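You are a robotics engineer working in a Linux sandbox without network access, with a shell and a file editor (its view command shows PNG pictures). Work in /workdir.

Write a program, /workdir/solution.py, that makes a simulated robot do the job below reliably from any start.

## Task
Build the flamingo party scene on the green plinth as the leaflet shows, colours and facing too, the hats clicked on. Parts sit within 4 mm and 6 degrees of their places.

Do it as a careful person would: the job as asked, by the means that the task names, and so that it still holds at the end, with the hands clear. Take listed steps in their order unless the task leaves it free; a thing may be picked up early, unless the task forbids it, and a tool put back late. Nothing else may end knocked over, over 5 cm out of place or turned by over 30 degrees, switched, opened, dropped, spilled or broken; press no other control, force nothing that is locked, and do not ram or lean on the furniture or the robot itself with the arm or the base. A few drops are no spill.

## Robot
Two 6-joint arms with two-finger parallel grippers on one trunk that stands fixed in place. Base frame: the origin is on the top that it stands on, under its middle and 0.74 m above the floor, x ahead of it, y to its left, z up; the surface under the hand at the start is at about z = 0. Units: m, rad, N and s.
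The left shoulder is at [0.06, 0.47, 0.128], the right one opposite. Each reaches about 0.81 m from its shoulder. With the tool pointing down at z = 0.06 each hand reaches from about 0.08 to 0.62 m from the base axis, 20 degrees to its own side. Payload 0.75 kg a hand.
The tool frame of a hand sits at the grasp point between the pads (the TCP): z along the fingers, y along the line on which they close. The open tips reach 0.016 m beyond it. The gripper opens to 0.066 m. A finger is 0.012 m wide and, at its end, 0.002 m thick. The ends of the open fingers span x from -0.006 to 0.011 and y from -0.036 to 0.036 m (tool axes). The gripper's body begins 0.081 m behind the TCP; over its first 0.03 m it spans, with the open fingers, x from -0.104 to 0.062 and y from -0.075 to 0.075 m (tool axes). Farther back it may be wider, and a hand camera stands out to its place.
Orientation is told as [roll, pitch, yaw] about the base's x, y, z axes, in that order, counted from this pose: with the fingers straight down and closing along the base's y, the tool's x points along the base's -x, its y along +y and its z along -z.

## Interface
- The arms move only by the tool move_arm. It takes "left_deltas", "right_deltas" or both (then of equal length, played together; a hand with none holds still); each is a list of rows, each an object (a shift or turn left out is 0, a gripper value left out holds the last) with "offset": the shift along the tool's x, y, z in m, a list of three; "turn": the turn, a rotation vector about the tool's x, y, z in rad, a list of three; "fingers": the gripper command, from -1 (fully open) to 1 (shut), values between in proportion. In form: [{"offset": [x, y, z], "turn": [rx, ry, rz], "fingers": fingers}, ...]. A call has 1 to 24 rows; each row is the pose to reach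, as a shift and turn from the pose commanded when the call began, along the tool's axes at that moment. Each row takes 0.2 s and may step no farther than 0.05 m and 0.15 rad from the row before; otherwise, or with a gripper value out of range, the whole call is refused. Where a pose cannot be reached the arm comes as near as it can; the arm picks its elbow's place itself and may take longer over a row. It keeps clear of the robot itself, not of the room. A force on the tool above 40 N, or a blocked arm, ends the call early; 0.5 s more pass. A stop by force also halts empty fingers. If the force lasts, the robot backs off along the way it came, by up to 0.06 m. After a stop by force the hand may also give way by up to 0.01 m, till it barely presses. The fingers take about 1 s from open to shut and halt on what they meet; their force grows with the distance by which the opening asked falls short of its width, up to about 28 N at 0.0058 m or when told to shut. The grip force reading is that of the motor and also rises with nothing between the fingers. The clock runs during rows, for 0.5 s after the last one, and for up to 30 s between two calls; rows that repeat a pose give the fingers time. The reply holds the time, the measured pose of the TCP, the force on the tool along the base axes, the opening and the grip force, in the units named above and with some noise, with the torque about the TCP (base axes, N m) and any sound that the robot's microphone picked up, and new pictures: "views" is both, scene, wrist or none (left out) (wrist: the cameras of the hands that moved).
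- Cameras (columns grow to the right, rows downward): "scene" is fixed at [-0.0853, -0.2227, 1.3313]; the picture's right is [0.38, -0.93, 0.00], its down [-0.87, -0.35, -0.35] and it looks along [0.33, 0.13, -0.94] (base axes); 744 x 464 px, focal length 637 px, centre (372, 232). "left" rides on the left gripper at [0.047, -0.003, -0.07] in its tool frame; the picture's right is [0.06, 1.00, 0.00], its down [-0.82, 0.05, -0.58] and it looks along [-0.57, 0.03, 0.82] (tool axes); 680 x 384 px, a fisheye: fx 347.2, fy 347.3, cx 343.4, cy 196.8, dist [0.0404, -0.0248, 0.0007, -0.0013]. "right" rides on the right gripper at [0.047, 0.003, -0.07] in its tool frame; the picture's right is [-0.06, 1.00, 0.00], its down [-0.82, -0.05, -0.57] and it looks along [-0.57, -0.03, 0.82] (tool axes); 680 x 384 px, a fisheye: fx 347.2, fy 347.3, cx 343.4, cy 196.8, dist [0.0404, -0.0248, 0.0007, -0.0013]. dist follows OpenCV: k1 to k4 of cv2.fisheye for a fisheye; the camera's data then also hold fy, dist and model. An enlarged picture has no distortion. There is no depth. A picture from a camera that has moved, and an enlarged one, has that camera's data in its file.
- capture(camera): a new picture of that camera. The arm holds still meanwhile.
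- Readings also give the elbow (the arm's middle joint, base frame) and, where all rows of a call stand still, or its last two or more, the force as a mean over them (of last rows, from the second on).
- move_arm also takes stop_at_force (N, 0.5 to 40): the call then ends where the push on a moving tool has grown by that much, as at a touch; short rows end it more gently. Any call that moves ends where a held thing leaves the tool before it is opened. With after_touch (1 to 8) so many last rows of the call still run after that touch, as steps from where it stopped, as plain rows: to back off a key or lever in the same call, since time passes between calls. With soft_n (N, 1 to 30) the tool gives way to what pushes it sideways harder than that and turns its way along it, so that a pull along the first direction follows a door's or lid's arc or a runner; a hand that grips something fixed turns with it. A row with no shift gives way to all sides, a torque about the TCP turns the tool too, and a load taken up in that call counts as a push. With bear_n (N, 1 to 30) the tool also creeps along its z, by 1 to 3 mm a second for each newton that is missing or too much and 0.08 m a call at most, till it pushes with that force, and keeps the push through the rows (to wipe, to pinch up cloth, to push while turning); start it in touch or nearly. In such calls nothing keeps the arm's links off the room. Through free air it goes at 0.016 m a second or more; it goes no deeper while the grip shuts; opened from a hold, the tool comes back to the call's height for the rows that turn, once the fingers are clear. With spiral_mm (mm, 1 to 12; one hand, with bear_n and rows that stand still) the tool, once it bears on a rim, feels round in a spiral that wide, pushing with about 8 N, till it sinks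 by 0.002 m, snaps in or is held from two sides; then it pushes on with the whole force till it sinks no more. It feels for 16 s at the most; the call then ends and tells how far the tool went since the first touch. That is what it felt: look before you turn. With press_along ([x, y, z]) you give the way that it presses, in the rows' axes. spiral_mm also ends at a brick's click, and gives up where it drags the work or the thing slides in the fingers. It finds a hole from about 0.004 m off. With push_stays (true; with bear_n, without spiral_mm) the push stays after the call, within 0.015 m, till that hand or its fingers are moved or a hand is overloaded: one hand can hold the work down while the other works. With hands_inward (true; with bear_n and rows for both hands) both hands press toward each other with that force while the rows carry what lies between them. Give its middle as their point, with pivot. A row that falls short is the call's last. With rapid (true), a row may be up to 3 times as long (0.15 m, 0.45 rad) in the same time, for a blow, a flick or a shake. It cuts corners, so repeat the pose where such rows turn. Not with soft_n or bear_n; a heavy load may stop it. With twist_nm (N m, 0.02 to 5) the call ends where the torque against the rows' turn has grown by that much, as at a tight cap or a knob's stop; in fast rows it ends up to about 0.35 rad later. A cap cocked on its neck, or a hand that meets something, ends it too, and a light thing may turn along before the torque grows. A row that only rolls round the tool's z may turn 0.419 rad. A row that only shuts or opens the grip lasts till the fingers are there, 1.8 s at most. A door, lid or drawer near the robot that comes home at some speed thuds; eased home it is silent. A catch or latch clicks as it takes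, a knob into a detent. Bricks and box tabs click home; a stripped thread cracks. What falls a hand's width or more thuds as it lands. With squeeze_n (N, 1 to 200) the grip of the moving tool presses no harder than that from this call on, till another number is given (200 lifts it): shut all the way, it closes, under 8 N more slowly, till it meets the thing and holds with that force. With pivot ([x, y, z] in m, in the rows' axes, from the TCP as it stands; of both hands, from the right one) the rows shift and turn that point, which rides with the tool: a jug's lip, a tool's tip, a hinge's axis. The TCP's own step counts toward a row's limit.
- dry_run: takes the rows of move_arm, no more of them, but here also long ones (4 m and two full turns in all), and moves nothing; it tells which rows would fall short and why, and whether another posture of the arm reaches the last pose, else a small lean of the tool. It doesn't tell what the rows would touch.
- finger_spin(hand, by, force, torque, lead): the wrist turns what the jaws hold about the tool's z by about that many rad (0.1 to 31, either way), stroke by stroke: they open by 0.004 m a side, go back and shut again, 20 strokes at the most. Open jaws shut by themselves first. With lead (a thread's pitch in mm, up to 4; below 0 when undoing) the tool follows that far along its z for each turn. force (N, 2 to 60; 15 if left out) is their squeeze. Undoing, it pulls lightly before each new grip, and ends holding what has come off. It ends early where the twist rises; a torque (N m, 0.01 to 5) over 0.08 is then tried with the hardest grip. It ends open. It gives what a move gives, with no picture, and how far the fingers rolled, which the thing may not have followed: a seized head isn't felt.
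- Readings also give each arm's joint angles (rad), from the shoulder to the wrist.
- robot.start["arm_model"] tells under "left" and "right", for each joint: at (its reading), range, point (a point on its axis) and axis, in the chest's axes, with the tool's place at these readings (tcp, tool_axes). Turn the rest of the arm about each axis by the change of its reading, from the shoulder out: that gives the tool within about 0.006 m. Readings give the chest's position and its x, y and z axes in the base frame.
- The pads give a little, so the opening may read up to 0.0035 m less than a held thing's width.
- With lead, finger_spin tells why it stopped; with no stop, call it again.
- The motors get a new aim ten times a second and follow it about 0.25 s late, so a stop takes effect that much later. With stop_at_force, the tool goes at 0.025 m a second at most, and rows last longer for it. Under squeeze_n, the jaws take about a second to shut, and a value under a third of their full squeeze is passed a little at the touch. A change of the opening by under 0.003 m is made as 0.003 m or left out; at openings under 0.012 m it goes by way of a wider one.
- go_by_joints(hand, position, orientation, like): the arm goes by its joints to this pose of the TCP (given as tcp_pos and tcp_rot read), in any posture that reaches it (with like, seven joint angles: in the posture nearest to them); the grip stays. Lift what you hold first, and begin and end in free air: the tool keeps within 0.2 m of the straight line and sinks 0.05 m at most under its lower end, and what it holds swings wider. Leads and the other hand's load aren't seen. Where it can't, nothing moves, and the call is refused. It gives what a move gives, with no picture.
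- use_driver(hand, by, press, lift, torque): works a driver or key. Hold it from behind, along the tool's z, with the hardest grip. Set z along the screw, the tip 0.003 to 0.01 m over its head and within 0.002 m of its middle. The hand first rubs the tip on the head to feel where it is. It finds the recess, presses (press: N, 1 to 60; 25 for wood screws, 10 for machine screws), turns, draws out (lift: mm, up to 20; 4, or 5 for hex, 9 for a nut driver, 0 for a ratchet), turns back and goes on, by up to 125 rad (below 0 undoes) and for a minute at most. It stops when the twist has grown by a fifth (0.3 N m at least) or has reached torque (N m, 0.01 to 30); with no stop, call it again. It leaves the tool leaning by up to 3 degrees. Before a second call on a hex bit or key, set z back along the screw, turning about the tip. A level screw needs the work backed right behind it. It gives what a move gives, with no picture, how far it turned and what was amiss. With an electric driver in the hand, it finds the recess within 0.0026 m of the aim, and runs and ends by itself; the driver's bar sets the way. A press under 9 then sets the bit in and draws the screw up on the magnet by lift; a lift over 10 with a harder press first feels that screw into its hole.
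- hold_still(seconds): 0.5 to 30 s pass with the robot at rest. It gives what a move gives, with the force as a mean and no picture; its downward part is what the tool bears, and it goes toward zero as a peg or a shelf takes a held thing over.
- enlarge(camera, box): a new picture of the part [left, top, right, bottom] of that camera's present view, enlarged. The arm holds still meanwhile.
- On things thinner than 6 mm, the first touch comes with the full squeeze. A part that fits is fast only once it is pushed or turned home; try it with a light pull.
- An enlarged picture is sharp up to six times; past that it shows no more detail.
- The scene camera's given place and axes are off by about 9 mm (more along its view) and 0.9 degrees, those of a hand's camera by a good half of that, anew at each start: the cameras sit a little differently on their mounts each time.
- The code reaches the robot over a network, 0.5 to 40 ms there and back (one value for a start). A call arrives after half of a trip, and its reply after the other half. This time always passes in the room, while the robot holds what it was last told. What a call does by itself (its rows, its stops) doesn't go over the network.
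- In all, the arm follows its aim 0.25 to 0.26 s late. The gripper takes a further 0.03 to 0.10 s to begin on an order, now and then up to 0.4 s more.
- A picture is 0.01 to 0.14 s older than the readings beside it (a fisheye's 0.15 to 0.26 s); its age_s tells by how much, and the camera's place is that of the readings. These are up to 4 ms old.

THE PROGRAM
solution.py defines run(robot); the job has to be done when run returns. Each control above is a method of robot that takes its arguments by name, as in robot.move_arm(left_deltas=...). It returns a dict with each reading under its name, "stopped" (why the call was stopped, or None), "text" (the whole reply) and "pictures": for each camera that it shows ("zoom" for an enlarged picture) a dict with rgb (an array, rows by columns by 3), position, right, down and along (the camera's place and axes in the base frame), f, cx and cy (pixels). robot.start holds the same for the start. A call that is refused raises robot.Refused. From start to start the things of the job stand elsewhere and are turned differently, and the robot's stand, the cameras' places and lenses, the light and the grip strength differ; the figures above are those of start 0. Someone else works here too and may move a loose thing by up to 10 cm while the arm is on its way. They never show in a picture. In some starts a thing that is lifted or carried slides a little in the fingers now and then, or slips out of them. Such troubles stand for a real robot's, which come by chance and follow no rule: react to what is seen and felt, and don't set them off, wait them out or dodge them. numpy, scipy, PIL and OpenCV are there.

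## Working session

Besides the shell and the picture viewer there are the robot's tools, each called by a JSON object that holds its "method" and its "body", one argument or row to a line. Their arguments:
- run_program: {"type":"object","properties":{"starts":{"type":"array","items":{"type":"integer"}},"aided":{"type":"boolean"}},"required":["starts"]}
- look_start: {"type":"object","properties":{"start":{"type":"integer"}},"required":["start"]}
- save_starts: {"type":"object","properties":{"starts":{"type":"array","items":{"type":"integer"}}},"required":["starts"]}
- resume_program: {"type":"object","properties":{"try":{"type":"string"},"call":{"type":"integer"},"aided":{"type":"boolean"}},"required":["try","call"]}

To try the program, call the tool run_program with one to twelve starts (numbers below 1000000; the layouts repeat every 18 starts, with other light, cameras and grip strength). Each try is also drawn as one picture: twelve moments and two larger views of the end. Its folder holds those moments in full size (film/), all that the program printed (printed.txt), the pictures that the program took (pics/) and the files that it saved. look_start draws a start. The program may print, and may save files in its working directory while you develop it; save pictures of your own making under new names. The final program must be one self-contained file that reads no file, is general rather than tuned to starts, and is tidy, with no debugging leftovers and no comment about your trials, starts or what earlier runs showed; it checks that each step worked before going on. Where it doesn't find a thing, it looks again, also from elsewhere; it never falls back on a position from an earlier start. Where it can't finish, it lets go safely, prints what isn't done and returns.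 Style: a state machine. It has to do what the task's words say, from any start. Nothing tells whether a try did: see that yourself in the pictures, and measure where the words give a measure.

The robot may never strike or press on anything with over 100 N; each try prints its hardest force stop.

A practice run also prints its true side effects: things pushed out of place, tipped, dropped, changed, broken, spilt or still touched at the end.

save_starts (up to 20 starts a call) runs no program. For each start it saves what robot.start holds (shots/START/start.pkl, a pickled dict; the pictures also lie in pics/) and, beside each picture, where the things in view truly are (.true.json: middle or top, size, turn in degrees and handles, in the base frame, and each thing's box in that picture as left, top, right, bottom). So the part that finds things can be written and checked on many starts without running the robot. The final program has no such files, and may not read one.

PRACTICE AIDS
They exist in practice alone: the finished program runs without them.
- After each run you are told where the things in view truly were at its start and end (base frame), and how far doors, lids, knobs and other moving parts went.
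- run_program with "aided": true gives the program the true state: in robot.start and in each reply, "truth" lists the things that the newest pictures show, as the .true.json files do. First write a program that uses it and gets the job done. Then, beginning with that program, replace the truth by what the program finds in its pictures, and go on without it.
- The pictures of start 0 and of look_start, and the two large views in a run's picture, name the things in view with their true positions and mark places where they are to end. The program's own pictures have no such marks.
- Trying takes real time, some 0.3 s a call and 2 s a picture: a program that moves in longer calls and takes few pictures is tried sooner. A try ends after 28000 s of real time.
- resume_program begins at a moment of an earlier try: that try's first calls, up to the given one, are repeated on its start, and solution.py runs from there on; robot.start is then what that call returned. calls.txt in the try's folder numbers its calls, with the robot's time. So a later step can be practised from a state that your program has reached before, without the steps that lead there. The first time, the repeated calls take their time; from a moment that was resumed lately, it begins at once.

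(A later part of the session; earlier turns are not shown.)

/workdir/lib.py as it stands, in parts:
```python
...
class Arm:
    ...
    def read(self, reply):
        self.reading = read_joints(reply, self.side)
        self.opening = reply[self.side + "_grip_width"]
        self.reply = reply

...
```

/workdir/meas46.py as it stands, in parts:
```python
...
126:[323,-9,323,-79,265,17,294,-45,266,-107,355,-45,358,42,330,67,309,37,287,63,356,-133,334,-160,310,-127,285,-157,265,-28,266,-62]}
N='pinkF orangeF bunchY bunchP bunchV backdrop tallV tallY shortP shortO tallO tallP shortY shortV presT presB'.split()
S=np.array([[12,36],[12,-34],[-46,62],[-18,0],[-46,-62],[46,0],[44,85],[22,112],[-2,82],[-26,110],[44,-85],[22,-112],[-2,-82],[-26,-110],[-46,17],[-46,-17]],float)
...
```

View /workdir/viz/fin_2.png

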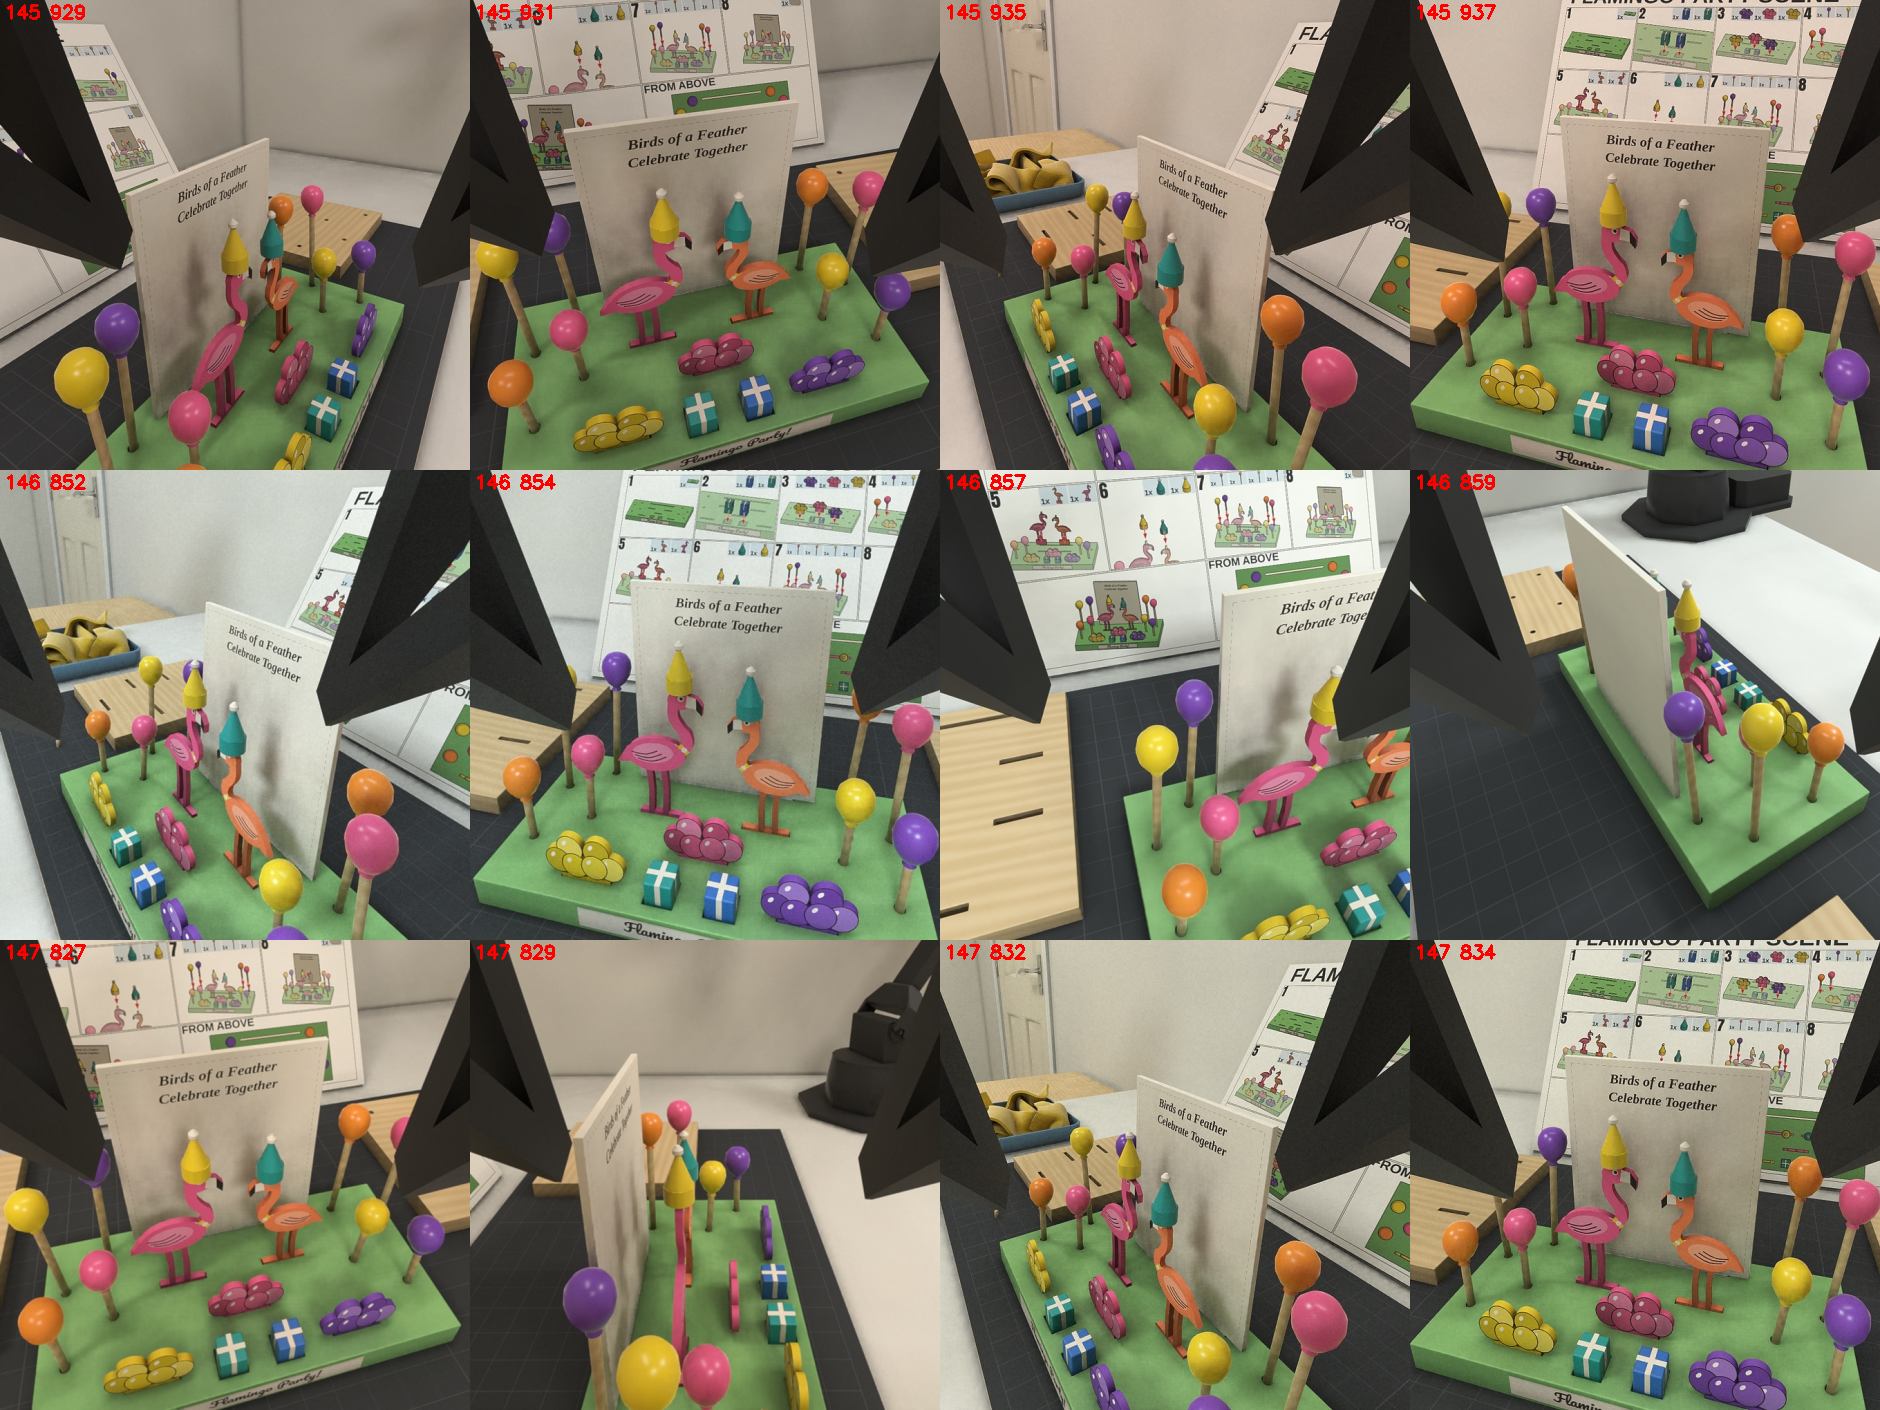

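View /workdir/viz/fin_3.png

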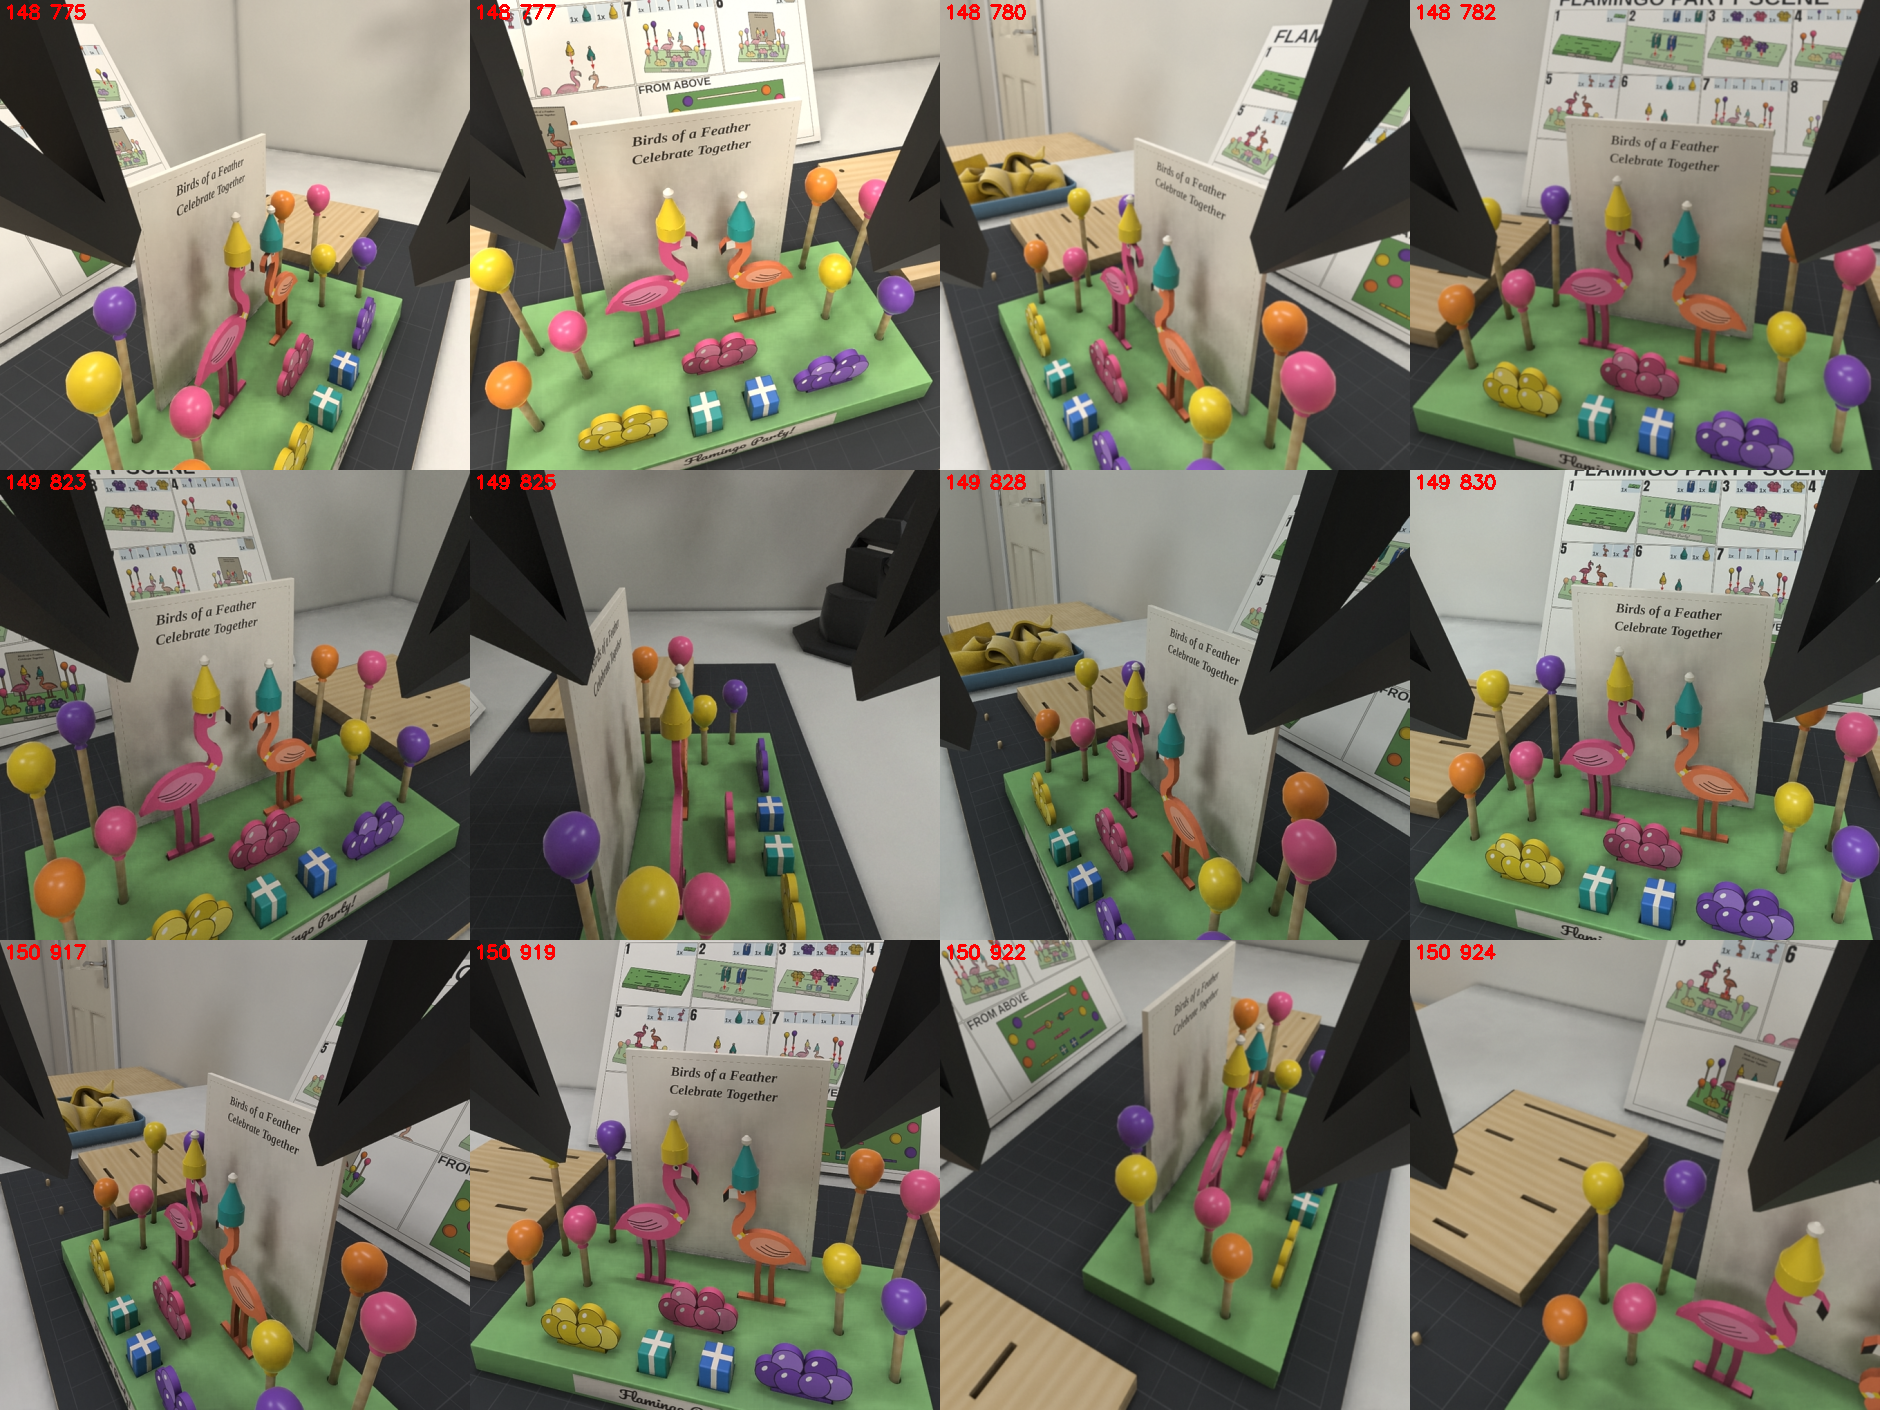

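```bash
cd /workdir && python3 - <<'E'
s=open('meas46.py').read()
a=s.index('D={');b=s.index("N='pinkF")
D='''D={140:[324,-9,324,-79,266,17,294,-45,266,-107,359,-45,356,38,334,64,309,36,285,65,353,-129,333,-154,309,-128,284,-155,266,-28,266,-62],
141:[323,-10,324,-79,264,16,293,-46,265,-108,359,-45,352,38,331,64,307,35,286,66,352,-130,332,-155,309,-128,284,-156,264,-29,264,-64],
142:[274,-8,274,-78,216,18,244,-44,216,-107,305,-44,308,40,284,65,261,37,238,65,308,-132,281,-157,259,-126,235,-154,216,-28,216,-62],
143:[321,-11,323,-79,264,16,293,-47,265,-109,359,-45,356,37,331,63,307,35,282,62,353,-131,336,-160,311,-127,284,-158,264,-30,265,-64],
144:[325,-7,325,-78,266,19,295,-43,267,-106,360,-43,356,44,334,66,310,38,288,66,360,-131,335,-158,311,-126,288,-153,267,-27,267,-60],
145:[323,-8,324,-78,266,18,294,-44,266,-106,355,-44,353,40,336,68,310,37,286,66,353,-127,336,-159,310,-126,286,-154,265,-27,266,-61],
146:[322,-9,322,-79,263,16,292,-46,265,-108,358,-45,355,38,330,65,308,36,281,63,355,-133,330,-156,307,-128,285,-156,264,-29,264,-63],
147:[324,-8,323,-79,265,18,293,-44,265,-106,358,-44,356,38,331,67,310,38,287,66,355,-132,333,-159,308,-128,285,-155,266,-28,265,-62],
148:[323,-10,324,-78,266,17,294,-45,266,-107,357,-44,358,38,331,69,309,39,285,67,353,-130,331,-157,309,-126,284,-154,265,-29,266,-62],
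149:[324,-10,324,-79,266,16,294,-46,265,-107,360,-45,358,40,331,66,309,35,287,64,356,-134,331,-158,310,-129,285,-156,265,-29,266,-63],
150:[321,-10,322,-80,263,16,291,-46,264,-108,358,-45,355,37,333,68,306,36,283,62,354,-134,333,-161,309,-126,286,-155,263,-30,263,-64]}
'''
open('meas49.py','w').write(s[:a]+D+s[b:])
E
python3 meas49.py; ls runs 2>/dev/null | tail -3; ls; cat exp/probe4.py
```

```text
           pinkF     orangeF      bunchY      bunchP      bunchV    backdrop       tallV       tallY      shortP      shortO       tallO       tallP      shortY      shortV       presT       presB
140   0.0,  0.1   0.2,  0.1   0.0, -0.0   0.1,  0.0   0.2, -0.0   1.1,  0.1  -0.0, -1.9  -0.1, -2.9  -1.0, -1.0  -1.1,  0.0  -2.8,  1.1  -0.7,  3.1  -0.8, -1.0  -1.7,  0.0   0.1, -0.0   0.1, -0.0 max 3.2 tallP
141   1.0, -0.4   1.4,  0.6   0.2,  0.1   0.7, -0.1   0.2,  0.1   2.7,  0.4  -1.6, -1.6  -0.4, -2.4  -0.7, -1.2   2.6,  1.9  -3.0,  0.4  -1.2,  2.6   0.0, -0.2  -1.2, -0.0  -0.2,  0.1  -0.5, -0.9 max 3.2 shortO
142   0.0,  0.4  -0.0,  0.4   0.0,  0.4  -0.0,  0.4  -0.1, -0.6  -3.0,  0.4   2.0, -0.6   0.1, -2.6   1.0, -0.6   2.1, -0.6   1.9, -2.6  -3.1, -0.6  -1.1,  0.4  -1.1,  0.4  -0.0, -0.6  -0.0, -0.6 max 3.2 tallO
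143  -1.2, -0.9   0.0,  1.1   0.2,  0.8   0.4, -0.5  -0.3, -0.2   2.4,  0.7   2.4, -2.3  -0.3, -3.0  -0.6, -0.7  -1.3, -1.4  -2.6, -0.2   2.0, -2.0   1.4,  1.3  -1.9, -1.4  -0.4, -0.2   0.2, -0.2 max 3.3 tallV
144   0.3,  0.3  -0.0, -0.7  -0.5,  0.6   0.2,  0.4  -0.1, -0.4   1.2,  0.1  -0.4,  2.1  -0.3, -2.8  -0.4, -0.6   1.7, -0.5   2.7, -2.9  -0.4, -2.8  -0.2, -0.6   0.6,  0.5   0.2, -0.4   0.1,  0.6 max 4.0 tallO
145  -0.8,  0.0   0.2,  0.0   0.2,  0.0   0.2,  0.0   0.2,  0.0  -2.8, -0.0  -2.7, -1.0   2.3, -0.0   0.3, -1.0   0.3,  0.0  -2.8,  2.0   2.1, -3.0   0.2,  0.0   0.1,  0.0  -0.8,  0.0   0.2,  0.0 max 3.7 tallP
146   0.5,  0.4  -0.3,  0.4  -0.3,  0.0   0.1, -0.3   0.4,  0.0   2.1, -0.0   2.0, -2.0  -0.7, -1.7   1.0, -0.5  -1.7, -1.2   0.1, -3.0  -3.2,  1.3  -1.9, -0.5  -0.2, -0.2   0.2,  0.0  -0.1,  0.0 max 3.4 tallP
147   0.8,  0.5  -0.1, -0.5  -0.3,  0.4  -0.2,  0.4  -0.1,  0.4   0.8,  0.5   0.7, -2.5  -2.3, -0.5   0.7,  0.5   1.7,  0.4  -0.1, -2.5  -0.0, -2.5  -1.1, -1.5  -0.1, -0.6   0.8, -0.6  -0.2, -0.6 max 2.6 tallV
148  -0.6, -1.1   0.2,  0.9   0.5,  0.1   0.3, -0.0   0.1,  0.1  -0.7,  0.8   2.6, -2.2  -2.3,  1.8  -0.4,  1.9  -0.3,  2.0  -3.0, -0.2  -3.0, -0.2  -0.9,  0.9  -2.0,  1.0  -0.6, -0.9   0.3,  0.1 max 3.4 tallV
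149   0.4, -0.3   0.4,  0.7   0.4, -0.3   0.4, -0.3  -0.5,  0.7   2.4,  0.7   2.4,  0.7  -2.6, -0.3  -0.6, -1.3   1.4, -0.3   0.5, -3.3  -2.5, -0.3   0.5, -1.3  -0.5, -0.3  -0.6, -0.3   0.4, -0.3 max 3.3 tallO
150   0.0, -0.1   0.4, -0.1   0.2,  0.4  -0.3,  0.2   0.2,  0.4   2.7,  0.6   2.4, -2.4   2.7,  1.8  -0.6,  0.1   0.6, -1.7  -0.1, -3.4   0.7, -3.2   1.0,  2.0   1.8,  1.2  -0.2, -0.6  -0.5, -0.6 max 3.4 tallV
049_start148
049_start149
049_start150
__pycache__
a.txt
audit.py
b.txt
bak
base0.py
build.py
c1.py
c2.py
cache
cal0.py
colour_stats.py
dev0.py
dev1.py
dyn.py
e10.py
e6.py
e7.py
e8.py
e9.py
ed.py
exp
fin.py
find_test.py
fitshape.py
fl.py
fl2.py
insp.py
job103.pkl
kin0.py
lean.py
lean2.py
lg.py
lib.py
lifts.pkl
lifts.py
lint.py
loc_test.py
mc.py
mc2.py
meas.py
meas46.py
meas49.py
mem.log
mk103.py
o1.txt
o2.txt
p1.txt
p2.txt
pics
plan_test.py
rec.py
reg.py
reg2.py
reg_a.pkl
reg_b.pkl
runs
sb.py
shots
slides.py
solution.py
src
st.py
start0
stops.py
t.py
t1.py
t2.py
t3.py
tools.py
tp.py
tr.py
tz.py
v.py
v1.py
v2.py
v3.py
v4.py
v5.py
v6.py
v7.py
v8.py
v82.py
vis0.py
viz
def main(robot):
    s=robot.start
    print(s['text'][:700])
    robot.capture(camera="scene")
    a=Arm(robot,'right');b=Arm(robot,'left');a.other=b;b.other=a
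    print('q',a.q.round(2),'tool',(a.tool[:3,3]*1000).round(),'left',(b.tool[:3,3]*1000).round())
    T=a.tool
    top=a.joints_for(shifted(T,(0.247-T[2,3])*Z))
    goal=np.array([1.08,0.48,1.07,-0.11,1.28,0.33])
    for q in [*np.linspace(a.q,top,3)[1:],*np.linspace(top,goal,7)[1:]]:
        a.follow(q)
        r=a.reply
        print(r['t'],r['right_tcp_pos'],r['right_ft_force'],r['right_grip_width'],re.findall('heard.*',r['text']))
        robot.capture(camera="scene")
```

```bash
cd /workdir
ls 049_start139 | head; sed -n '425,475p' 049_start139/calls.txt | cut -c1-260; cat lg.py; cat tp.py
```

```text
import sys,re
run,s,lo,hi=map(int,sys.argv[1:5]);on=False
for l in open('runs/%03d_start%d/dev.txt'%(run,s)):
    if l.startswith('=='): on=lo<=int(l.split()[1])<=hi;l=re.sub(r' cpu=.*','',l)
    if on and (len(sys.argv)>5 or not l.startswith('   hover')): print(re.sub(r' +',' ',l.rstrip())[:210])
"""tp.py RUN START lo hi [cols] [w]: tile of a try's pictures with numbers lo..hi -> viz/a.png"""
import sys,glob,os,cv2,numpy as np
run,s,lo,hi=map(int,sys.argv[1:5]);cols=int(sys.argv[5]) if len(sys.argv)>5 else 5;w=int(sys.argv[6]) if len(sys.argv)>6 else 380
d=sorted(glob.glob('/workdir/runs/%03d_start%d*'%(run,s)),key=len)[0]
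fs=[f for f in sorted(glob.glob(d+'/pics/*.png'),key=lambda f:int(os.path.basename(f).split('_')[0])) if lo<=int(os.path.basename(f).split('_')[0])<=hi]
ims=[]
for f in fs:
    im=cv2.imread(f)[::-1,::-1];im=cv2.resize(im,(w,int(im.shape[0]*w/im.shape[1])),interpolation=cv2.INTER_AREA)
    im=np.ascontiguousarray(np.pad(im,((0,w-im.shape[0]),(0,0),(0,0))));cv2.putText(im,os.path.basename(f)[:-4],(4,16),0,.55,(0,0,255),2);ims.append(im)
while len(ims)%cols: ims.append(ims[0]*0)
cv2.imwrite('/workdir/viz/a.png',np.vstack([np.hstack(ims[i:i+cols]) for i in range(0,len(ims),cols)]))ls: cannot access '049_start139': No such file or directory
sed: can't read 049_start139/calls.txt: No such file or directory
```

```bash
cd /workdir && cat src/d_arm.py src/f_shapes.py
```

```text
# -------------------------------------------------------------------- arms

class Arm:
    """One arm. Its joint angles q are the true ones: the readings plus calibrated offsets."""

    def __init__(self, robot, side):
        self.robot, self.side, self.other = robot, side, None
        self.lens = robot.start["pictures"][side]
        self.given_mount = inv(forward(side, read_joints(robot.start, side))[2]) @ camera_pose(self.lens)
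        self.mount, self.offsets, self.base = self.given_mount, np.zeros(6), np.eye(4)
        self.blind = np.zeros(self.lens["rgb"].shape[:2], "u1")
        self.gains = white_balance([self.lens["rgb"]])
        self.aim = None     # the commanded joint angles, while they are known
        self.heard_snap = False
        self.read(robot.start)

    @property
    def q(self):
        return self.reading + self.offsets

    @property
    def tool(self):
        return self.tool_at(self.q)

    def tool_at(self, q):
        return self.base @ forward(self.side, q)[2]

    def joints_for(self, T):
        return inverse(self.side, inv(self.base) @ T)

    def can_take(self, q):
        """Whether the joints can take these angles. One that has come to rest beyond its limit may stay there."""
        low, high = np.minimum(JOINTS_LOW, self.reading - 0.002), np.maximum(JOINTS_HIGH, self.reading + 0.002)
        return ((q - self.offsets > low) & (q - self.offsets < high)).all(-1)

    def read(self, reply):
        self.reading = read_joints(reply, self.side)
        self.opening = reply[self.side + "_grip_width"]
        self.reply = reply

    def call(self, control, **arguments):
        try:
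            reply = getattr(self.robot, control)(**arguments)
        except self.robot.Refused as refusal:
            raise Setback(f"{control} was refused: {refusal}") from refusal
        self.read(reply)
        self.other.read(reply)
        self.heard_snap |= bool(re.search("heard:.*(snap|click)", reply["text"]))
        return reply

    def anchor(self):
        """Rows count from the commanded pose; this call makes that pose a known one."""
        aim = self.reading + friction_lag(self.side, self.reading, 0)
        T = forward(self.side, aim)[2]
        angles = Rotation.from_matrix(T[:3, :3] @ FINGERS_DOWN).as_euler("xyz")
        self.call("go_by_joints", hand=self.side, position=T[:3, 3].tolist(), orientation=angles.tolist(),
                  like=list(self.reply[self.side + "_joint angles"]))
        self.aim = aim

    def aim_for(self, q, way):
        return q - self.offsets + friction_lag(self.side, q, way)

    def steps(self, a, b, pace=1.0):
        """Aims from a to b, as far apart as rows may be."""
        for n in itertools.count(1):
            aims = np.linspace(a, b, n + 1)
            T = forward(self.side, aims)[2]
            shift, spin = norm(to_twist(inv(T[:-1]) @ T[1:]).reshape(-1, 2, 3), axis=2).max(0)
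            if shift < 0.048 * pace and spin < 0.145 * pace:
                return list(aims[1:])

    def move(self, rows):
        """One call of rows. If the arm is stopped on the way, the commanded poses are lost."""
        aim, self.aim = self.aim, None
        reply = self.call("move_arm", **{self.side + "_deltas": rows})
        if reply["stopped"] or "out of reach" in reply["text"]:
            self.other.aim = None
            raise Setback(f"the {self.side} arm was stopped: {reply['stopped'] or 'out of reach'}")
        self.aim = aim

    def send(self, aims):
        """Plays the aims as rows, which count from the commanded pose."""
        while len(aims):
            twists = to_twist(inv(forward(self.side, self.aim)[2]) @ forward(self.side, aims[:24])[2])
            count = np.argmax(np.r_[norm(twists[:, 3:], axis=1) > 2.4, True])
            self.move([{"offset": twist[:3].tolist(), "turn": twist[3:].tolist()} for twist in twists[:count]])
            self.aim, aims = aims[count - 1], aims[count:]

    def follow(self, *legs, pace=1.0, hold=1):
        """Moves through legs of joint angles, pausing after each so as not to cut the corner."""
        if self.aim is None:
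            self.anchor()
        aims, start = [self.aim], self.q
        for leg in map(np.atleast_2d, legs):
            for q in leg:
                aims += self.steps(aims[-1], self.aim_for(q, np.clip((q - start) / 0.005, -1, 1)), pace)
            aims, start = aims + aims[-1:], leg[-1]
        self.send(aims[1:-1] + aims[-1:] * hold)

    def grip(self, opening):
        """Opens the fingers so wide; 0 shuts them with all their force."""
        self.move([{"fingers": float(np.clip(1 - 2 * opening / OPEN, -1, 1))}] * 2)

    def in_sight(self, points):
        """Whether points, given in the camera's frame, show beside the open fingers."""
        size = np.array(self.blind.shape[::-1])
        pixels = np.round(to_pixels(self.lens, points)).astype(int)
        within = pixels.clip(0, size - 1)
        return (pixels == within).all(-1) & (self.blind[within[..., 1], within[..., 0]] == 0)

    def look(self):
        return View(self, self.robot.capture(camera=self.side)["pictures"][self.side])

    def zoom(self, points):
        """An enlarged picture that holds the points."""
        pixels = to_pixels(self.lens, apply(inv(self.tool @ self.mount), points))
        size = np.array(self.lens["rgb"].shape[1::-1])
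        half = np.clip(np.ptp(pixels, axis=0).max() / 2, 57, size[1] / 2)
        middle = np.clip((pixels.min(0) + pixels.max(0)) / 2, half, size - half)
        frame_box = [int(v) for v in np.r_[middle - half, middle + half]]
        return View(self, self.robot.enlarge(camera=self.side, box=frame_box)["pictures"]["zoom"])

    def sighting(self, target, azimuth, elevation, distance, roll=0.0, above=0.25):
        """Joint angles from which the camera sees the target, so far above the picture's middle."""
        eye = pose(target - heading(azimuth, -elevation) * np.asarray(distance)[..., None])
        level = pose(axes=np.c_[Y, Z, X])
        camera = eye @ turn(2, azimuth) @ turn(1, elevation) @ level @ turn(2, roll) @ turn(0, -above)
        return self.joints_for(camera @ inv(self.mount))

    def boxes(self, q=None):
        """This arm as obstacles."""
        elbow, wrist, tool = forward(self.side, self.q if q is None else q)
        shoulder = SHOULDERS[self.side]
        return np.vstack([capsule(shoulder * [1, 1, 0], shoulder, 0.07), capsule(shoulder, elbow, 0.06),
                          capsule(elbow, wrist, 0.045), moved(self.base @ tool, hand_boxes(self.opening))])


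# ------------------------------------------------------------ the kit's parts
# A part's frame: origin in the middle of its foot, z up along it; flat parts lie in its yz plane.
# Measures are given in mm. The paint "own" stands for the part's colour.

@dataclass
class Piece:
    """A convex solid: its corners, its paint, and the obstacle that it makes."""
    corners: np.ndarray
    paint: str
    box: np.ndarray


def lathed(profile, paint="own", y=0):
    """A piece turned from (height, radius) pairs."""
    height, radius = np.array(profile).T * MM
    rings = heading(np.arange(20) * 18 * DEG) * radius[:, None, None] + height[:, None, None] * Z + y * MM * Y
    length = np.ptp(height)
    rounding = min(radius.max() if length > 1.5 * radius.max() else 0.6 * radius.max(), length / 2)
    half = np.array([radius.max(), radius.max(), length / 2]) - rounding
    return Piece(rings.reshape(-1, 3), paint, box(pose((0, y * MM, height.min() + length / 2)), half, rounding))


def cut(outline, paint="own", thickness=4):
    """A piece cut from a board along an outline of (y, z) pairs."""
    outline = np.array(outline, "f4")
    corners = np.array([(x, *point) for x in (-thickness / 2, thickness / 2) for point in outline]) * MM
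    middle, size, angle = cv2.minAreaRect(outline)
    T = pose(np.r_[0, middle] * MM) @ turn(0, angle * DEG)
    return Piece(corners, paint, box(T, np.r_[thickness, size] / 2 * MM))


def oblong(left, right, bottom, top):
    return [(left, bottom), (right, bottom), (right, top), (left, top)]


def oval(y, z, half_width, half_height):
    return heading(np.arange(24) * 15 * DEG)[:, :2] * (half_width, half_height) + (y, z)


def strip(a, b, width):
    side = unit(np.subtract(b, a)[::-1] * (1, -1)) * width / 2
    return [a + side, b + side, b - side, a - side]


@dataclass
class Shape:
    kind: str
    pieces: list
    heart: tuple    # the middle of its thickest coloured stretch (y, z)
    marks: list     # points that show a paint: position, the way that they face or 0, paint
    holds: list     # where the fingers may close: place (y, z), width, turn about z or None for any, cost
    turns: int      # how many turns about z leave it alike; 0 for all
    play: tuple     # how far off along x and y its foot still enters its seat
    depth: float = 14

    def __post_init__(self):
        self.heart = np.r_[0, self.heart] * MM
        self.depth, self.play = self.depth * MM, np.array(self.play) * MM
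        self.boxes = np.vstack([piece.box for piece in self.pieces])
        self.corners = np.vstack([piece.corners for piece in self.pieces])
        self.starts = np.cumsum([len(piece.corners) for piece in self.pieces])[:-1]
        self.height = self.corners[:, 2].max()
        self.chamfered = self.turns == 0 and self.depth > 10 * MM
        self.top_heavy = self.turns == 0 and self.height > 0.1
        self.span = self.corners[self.corners[:, 2] < 0.5 * MM, 1].max()
        self.balls = np.vstack([balls_of(row) for row in self.boxes])
        self.mark_points, self.mark_normals = (np.array([np.broadcast_to(m[k], 3) for m in self.marks]) for k in (0, 1))
        self.mark_points = self.mark_points * MM


def balls_of(row):
    """Balls (x, y, z, radius) that fill a rounded box."""
    radius = row[15] + row[12:15].min()
    core = row[12:15] - row[12:15].min()
    spacing = max(5 * MM, core.max() / 6)
    points = np.stack(combinations(*(np.linspace(-h, h, 1 + int(np.ceil(2 * h / spacing - 0.2))) * (h > 0.5 * MM)
                                     for h in core)), -1)
    return np.c_[points @ row[3:12].reshape(3, 3).T + row[:3], np.full(len(points), radius)]


def balloon(kind, length):
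    neck = length - 28.5
    head = [(2, 2.5), (5.8, 6.4), (11.2, 9.3), (17.1, 10.3), (22.2, 9.6), (26.8, 6.4), (28.3, 2.5)]
    pieces = [lathed([(0, 1.45), (1.6, 2.5), (neck, 2.5)], "stick"), lathed([(neck, 3.4), (neck + 2, 2.4)]),
              lathed([(neck + height, radius) for height, radius in head])]
    marks = [((0, 0, neck + height), 0, "own") for height in (3, 7, 17, 25)]
    marks += [((0, 0, height), 0, "stick") for height in np.linspace(4, neck - 4, 5)]
    holds = [((0, neck + 17), 20.5, None, 0)] + [((0, height), 5, None, 2) for height in (neck - 10, neck - 22, 10)]
    return Shape(kind, pieces, (0, neck + 17), marks, holds, 0, (1.1, 1.1))


FOOT = cut(oblong(-15, 15, 0, 16))      # the tab that a flamingo or a bunch stands on
FOOT_SPOTS = [(-12, 3), (12, 3)]


def flamingo(scale):
    """The flamingo looks along y. Its last piece is the peg for the hat."""
    def drawn(*points):
        return (np.array(points) - (0, 14)) * scale + (0, 14)

    body = oval(0, 0, 20, 12.5) @ turn(2, -8 * DEG)[:2, :2] + (-2, 62)
    legs = [[(y, 14), (y + 1, 32), (y, 51)] for y in (-7, 3)]
    neck = [(14, 65), (19.6, 72), (18.8, 79), (12.6, 87), (10.2, 94), (11.3, 102)]
    outlines = [body, oval(14, 103, 6.6, 6.6), [(-29.3, 53), (-17, 54.2), (-21.5, 64.5)]]
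    for line, width in zip(legs + [neck], (4.1, 4.1, 7)):
        outlines += [strip(a, b, width) for a, b in zip(line, line[1:])]
    y, crown = drawn((14.9, 110))[0]
    pieces = [FOOT] + [cut(drawn(*outline)) for outline in outlines]
    pieces += [cut(drawn((19, 99), (29, 94), (29.5, 101), (25.5, 106), (20, 107)), None),
               lathed([(crown - 0.5, 2), (crown + 6.4, 2), (crown + 7.5, 1.3), (crown + 8, 0.3)], "stick", y)]
    spots = drawn((13, 61), (-23, 57), (-2, 52), *neck[1:], *((y, z) for y in (-6.5, 3.5) for z in (25, 38)))
    spots = np.r_[spots, FOOT_SPOTS]
    holds = [(spot, 4, 90, cost) for spot, cost in zip(drawn((-2, 62), (18, 76), (13, 100)), (0, 1.5, 2))]
    holds += [(drawn((-1.6, 34))[0], 15 * scale, 0, 4)]
    return Shape("flamingo", pieces, holds[0][0], [((0, *spot), 0, "own") for spot in spots], holds, 1, (0.4, 0.6))


def bunch():
    rounds = [(-16, 25), (-6, 23.5), (6, 23.5), (16, 25), (-8, 35.1), (8, 35.1)]
    pieces = [FOOT] + [cut(oval(*middle, 8, 8.8)) for middle in rounds]
    spots = [(-21, 23), (21, 23), (-10, 40), (10, 40), (0, 27), (-8, 18), (8, 18), *FOOT_SPOTS]
    marks = [((0, *spot), 0, "own") for spot in spots]
    return Shape("bunch", pieces, (0, 27), marks, [((0, 31), 4, 90, 0), ((0, 23.5), 48, 0, 4)], 1, (0.4, 0.6))


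def present():
    corners = [(x * a, y * b, 13.75 + z * c) for x, y, z in itertools.product((-1, 1), repeat=3)
               for a, b, c in np.array([8, 8, 13.75]) - 0.6 * (1 - np.eye(3))]
    pieces = [Piece(np.array(corners) * MM, "own", box(pose(14 * MM * Z), np.array([8, 8, 14]) * MM))]
    marks = [((0, 0, 28), Z, "white"), ((0, 0, 0), -Z, "own")]
    for normal in (X, Y, -X, -Y):
        marks += [(8 * normal + 23 * Z, normal, "white"), (8 * normal + 5 * Z, normal, "own")]
        marks += [(8 * normal + 5 * np.cross(normal, Z) + height * Z, normal, "own") for height in (3, 25)]
    return Shape("present", pieces, (0, 13), marks, [((0, 22), 16, 0, 0), ((0, 22), 16, 90, 0)], 4, (0.75, 0.75))


def hat():
    pieces = [lathed([(0, 8), (9.4, 8)]), lathed([(9.4, 7.5), (14, 5.76)]), lathed([(14, 5.76), (25.5, 1.4)]),
              lathed([(25.3, 1.5), (26.7, 2.85), (29.1, 2.85), (31, 0.7)], "white")]
    marks = [((0, 0, height), 0, "own") for height in (1, 8, 15, 19, 22)] + [((0, 0, 28), 0, "white")]
    return Shape("hat", pieces, (0, 7), marks, [((0, 5), 16, None, 0)], 0, (1.0, 1.0), 8)


def backdrop():
    pieces = [cut(oblong(-50, 50, 0, 14), "pale"), cut(oblong(-65, 65, 14, 166), "pale")]
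    marks = [((0, y, z), 0, "pale") for y in (-61, 0, 61) for z in (19, 100, 162)]
    holds = [((y, 140), 4, 90, abs(y) / 20) for y in (-35, 0, 35)]
    return Shape("backdrop", pieces, (0, 90), marks, holds, 1, (0.4, 0.5))


@dataclass(eq=False)
class Part:
    colour: str
    shape: Shape
    seat: np.ndarray        # the mouth of its seat, on the plinth or on its bearer
    bearer: "Part" = None
    T: np.ndarray = None    # where it was last seen
    handled: bool = False   # once it has been in the hand, it may have fallen any way
    put_downs: int = 0
    missed: bool = False
    clicked: bool = False
    seated: bool = False
    lost_at: np.ndarray = None
    setbacks: float = 0
    trouble: str = "its turn did not come"

    def __str__(self):
        return f"{self.colour} {self.shape.kind}"

    @property
    def heart(self):
        return apply(self.T, self.shape.heart)[0]

    def lose(self):
        if self.T is not None:
            self.lost_at, self.T, self.seated = self.heart, None, False

    def paint(self, name):
        return self.colour if name == "own" else name


def kit():
    """The parts in the leaflet's order."""
    def seat(spot, angle=0):
        return pose((*spot[:2], 0)) @ turn(2, angle * DEG)

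    short, tall = balloon("short balloon", 74), balloon("tall balloon", 113)
    flamingos = [Part("orange", flamingo(0.88), seat(SLOTS[4])), Part("pink", flamingo(1), seat(SLOTS[3], 180))]
    return ([Part(colour, present(), seat(slot)) for colour, slot in zip(("teal", "blue"), SLOTS[6:])]
            + [Part(colour, bunch(), seat(SLOTS[i])) for colour, i in (("pink", 2), ("yellow", 0), ("purple", 1))]
            + [Part(colour, short, seat(HOLES[i]))
               for colour, i in (("pink", 1), ("yellow", 2), ("orange", 0), ("purple", 3))]
            + flamingos
            + [Part(colour, hat(), pose(bearer.shape.corners[-20:].mean(0)), bearer)
               for colour, bearer in zip(("yellow", "teal"), flamingos[::-1])]
            + [Part(colour, tall, seat(HOLES[i]))
               for colour, i in (("purple", 5), ("yellow", 4), ("orange", 6), ("pink", 7))]
            + [Part("pale", backdrop(), seat(SLOTS[5]))])
```

```bash
cd /workdir && ls runs/049_start139; sed -n '415,475p' runs/049_start139/calls.txt | cut -c1-200; ls runs | tail -20
```

```text
calls.txt
film
film.png
pics
printed.txt
solution.py
415 731.3 s enlarge
416 734.4 s move_arm
417 734.4 s enlarge
418 736.4 s move_arm
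419 740.3 s move_arm
420 741.8 s move_arm
421 741.8 s enlarge
422 744.6 s move_arm
423 745.7 s move_arm
424 747.0 s move_arm
425 748.1 s move_arm
426 752.7 s move_arm
427 756.2 s move_arm
428 761.0 s move_arm
429 761.0 s enlarge
430 763.8 s move_arm
431 763.8 s enlarge
432 765.6 s move_arm
433 767.3 s move_arm
434 769.0 s move_arm
435 770.7 s move_arm
436 772.4 s move_arm
437 774.1 s move_arm
438 775.8 s move_arm
439 777.5 s move_arm
440 779.2 s move_arm
441 780.9 s move_arm
442 782.6 s move_arm
443 784.4 s move_arm
444 786.1 s move_arm
445 787.8 s move_arm
446 789.5 s move_arm
447 791.2 s move_arm
448 792.9 s move_arm
449 794.6 s move_arm
450 795.5 s move_arm
451 796.4 s move_arm
452 797.9 s move_arm
453 800.9 s move_arm
454 800.9 s enlarge
455 805.8 s move_arm
456 805.8 s enlarge
457 807.6 s move_arm
458 809.3 s move_arm
459 811.0 s move_arm
460 812.9 s move_arm
461 814.6 s move_arm
462 816.3 s move_arm
463 818.0 s move_arm
464 819.0 s move_arm
465 819.9 s move_arm
466 821.0 s move_arm
467 822.1 s move_arm
468 823.0 s move_arm
469 824.5 s move_arm
470 827.0 s move_arm
471 827.0 s enlarge
472 828.0 s move_arm
473 828.9 s move_arm
474 830.6 s move_arm
475 834.1 s move_arm
048_start131
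048_start132
048_start133
048_start134
048_start135
048_start136
048_start137
048_start138
049_start139
049_start140
049_start141
049_start142
049_start143
049_start144
049_start145
049_start146
049_start147
049_start148
049_start149
049_start150
```

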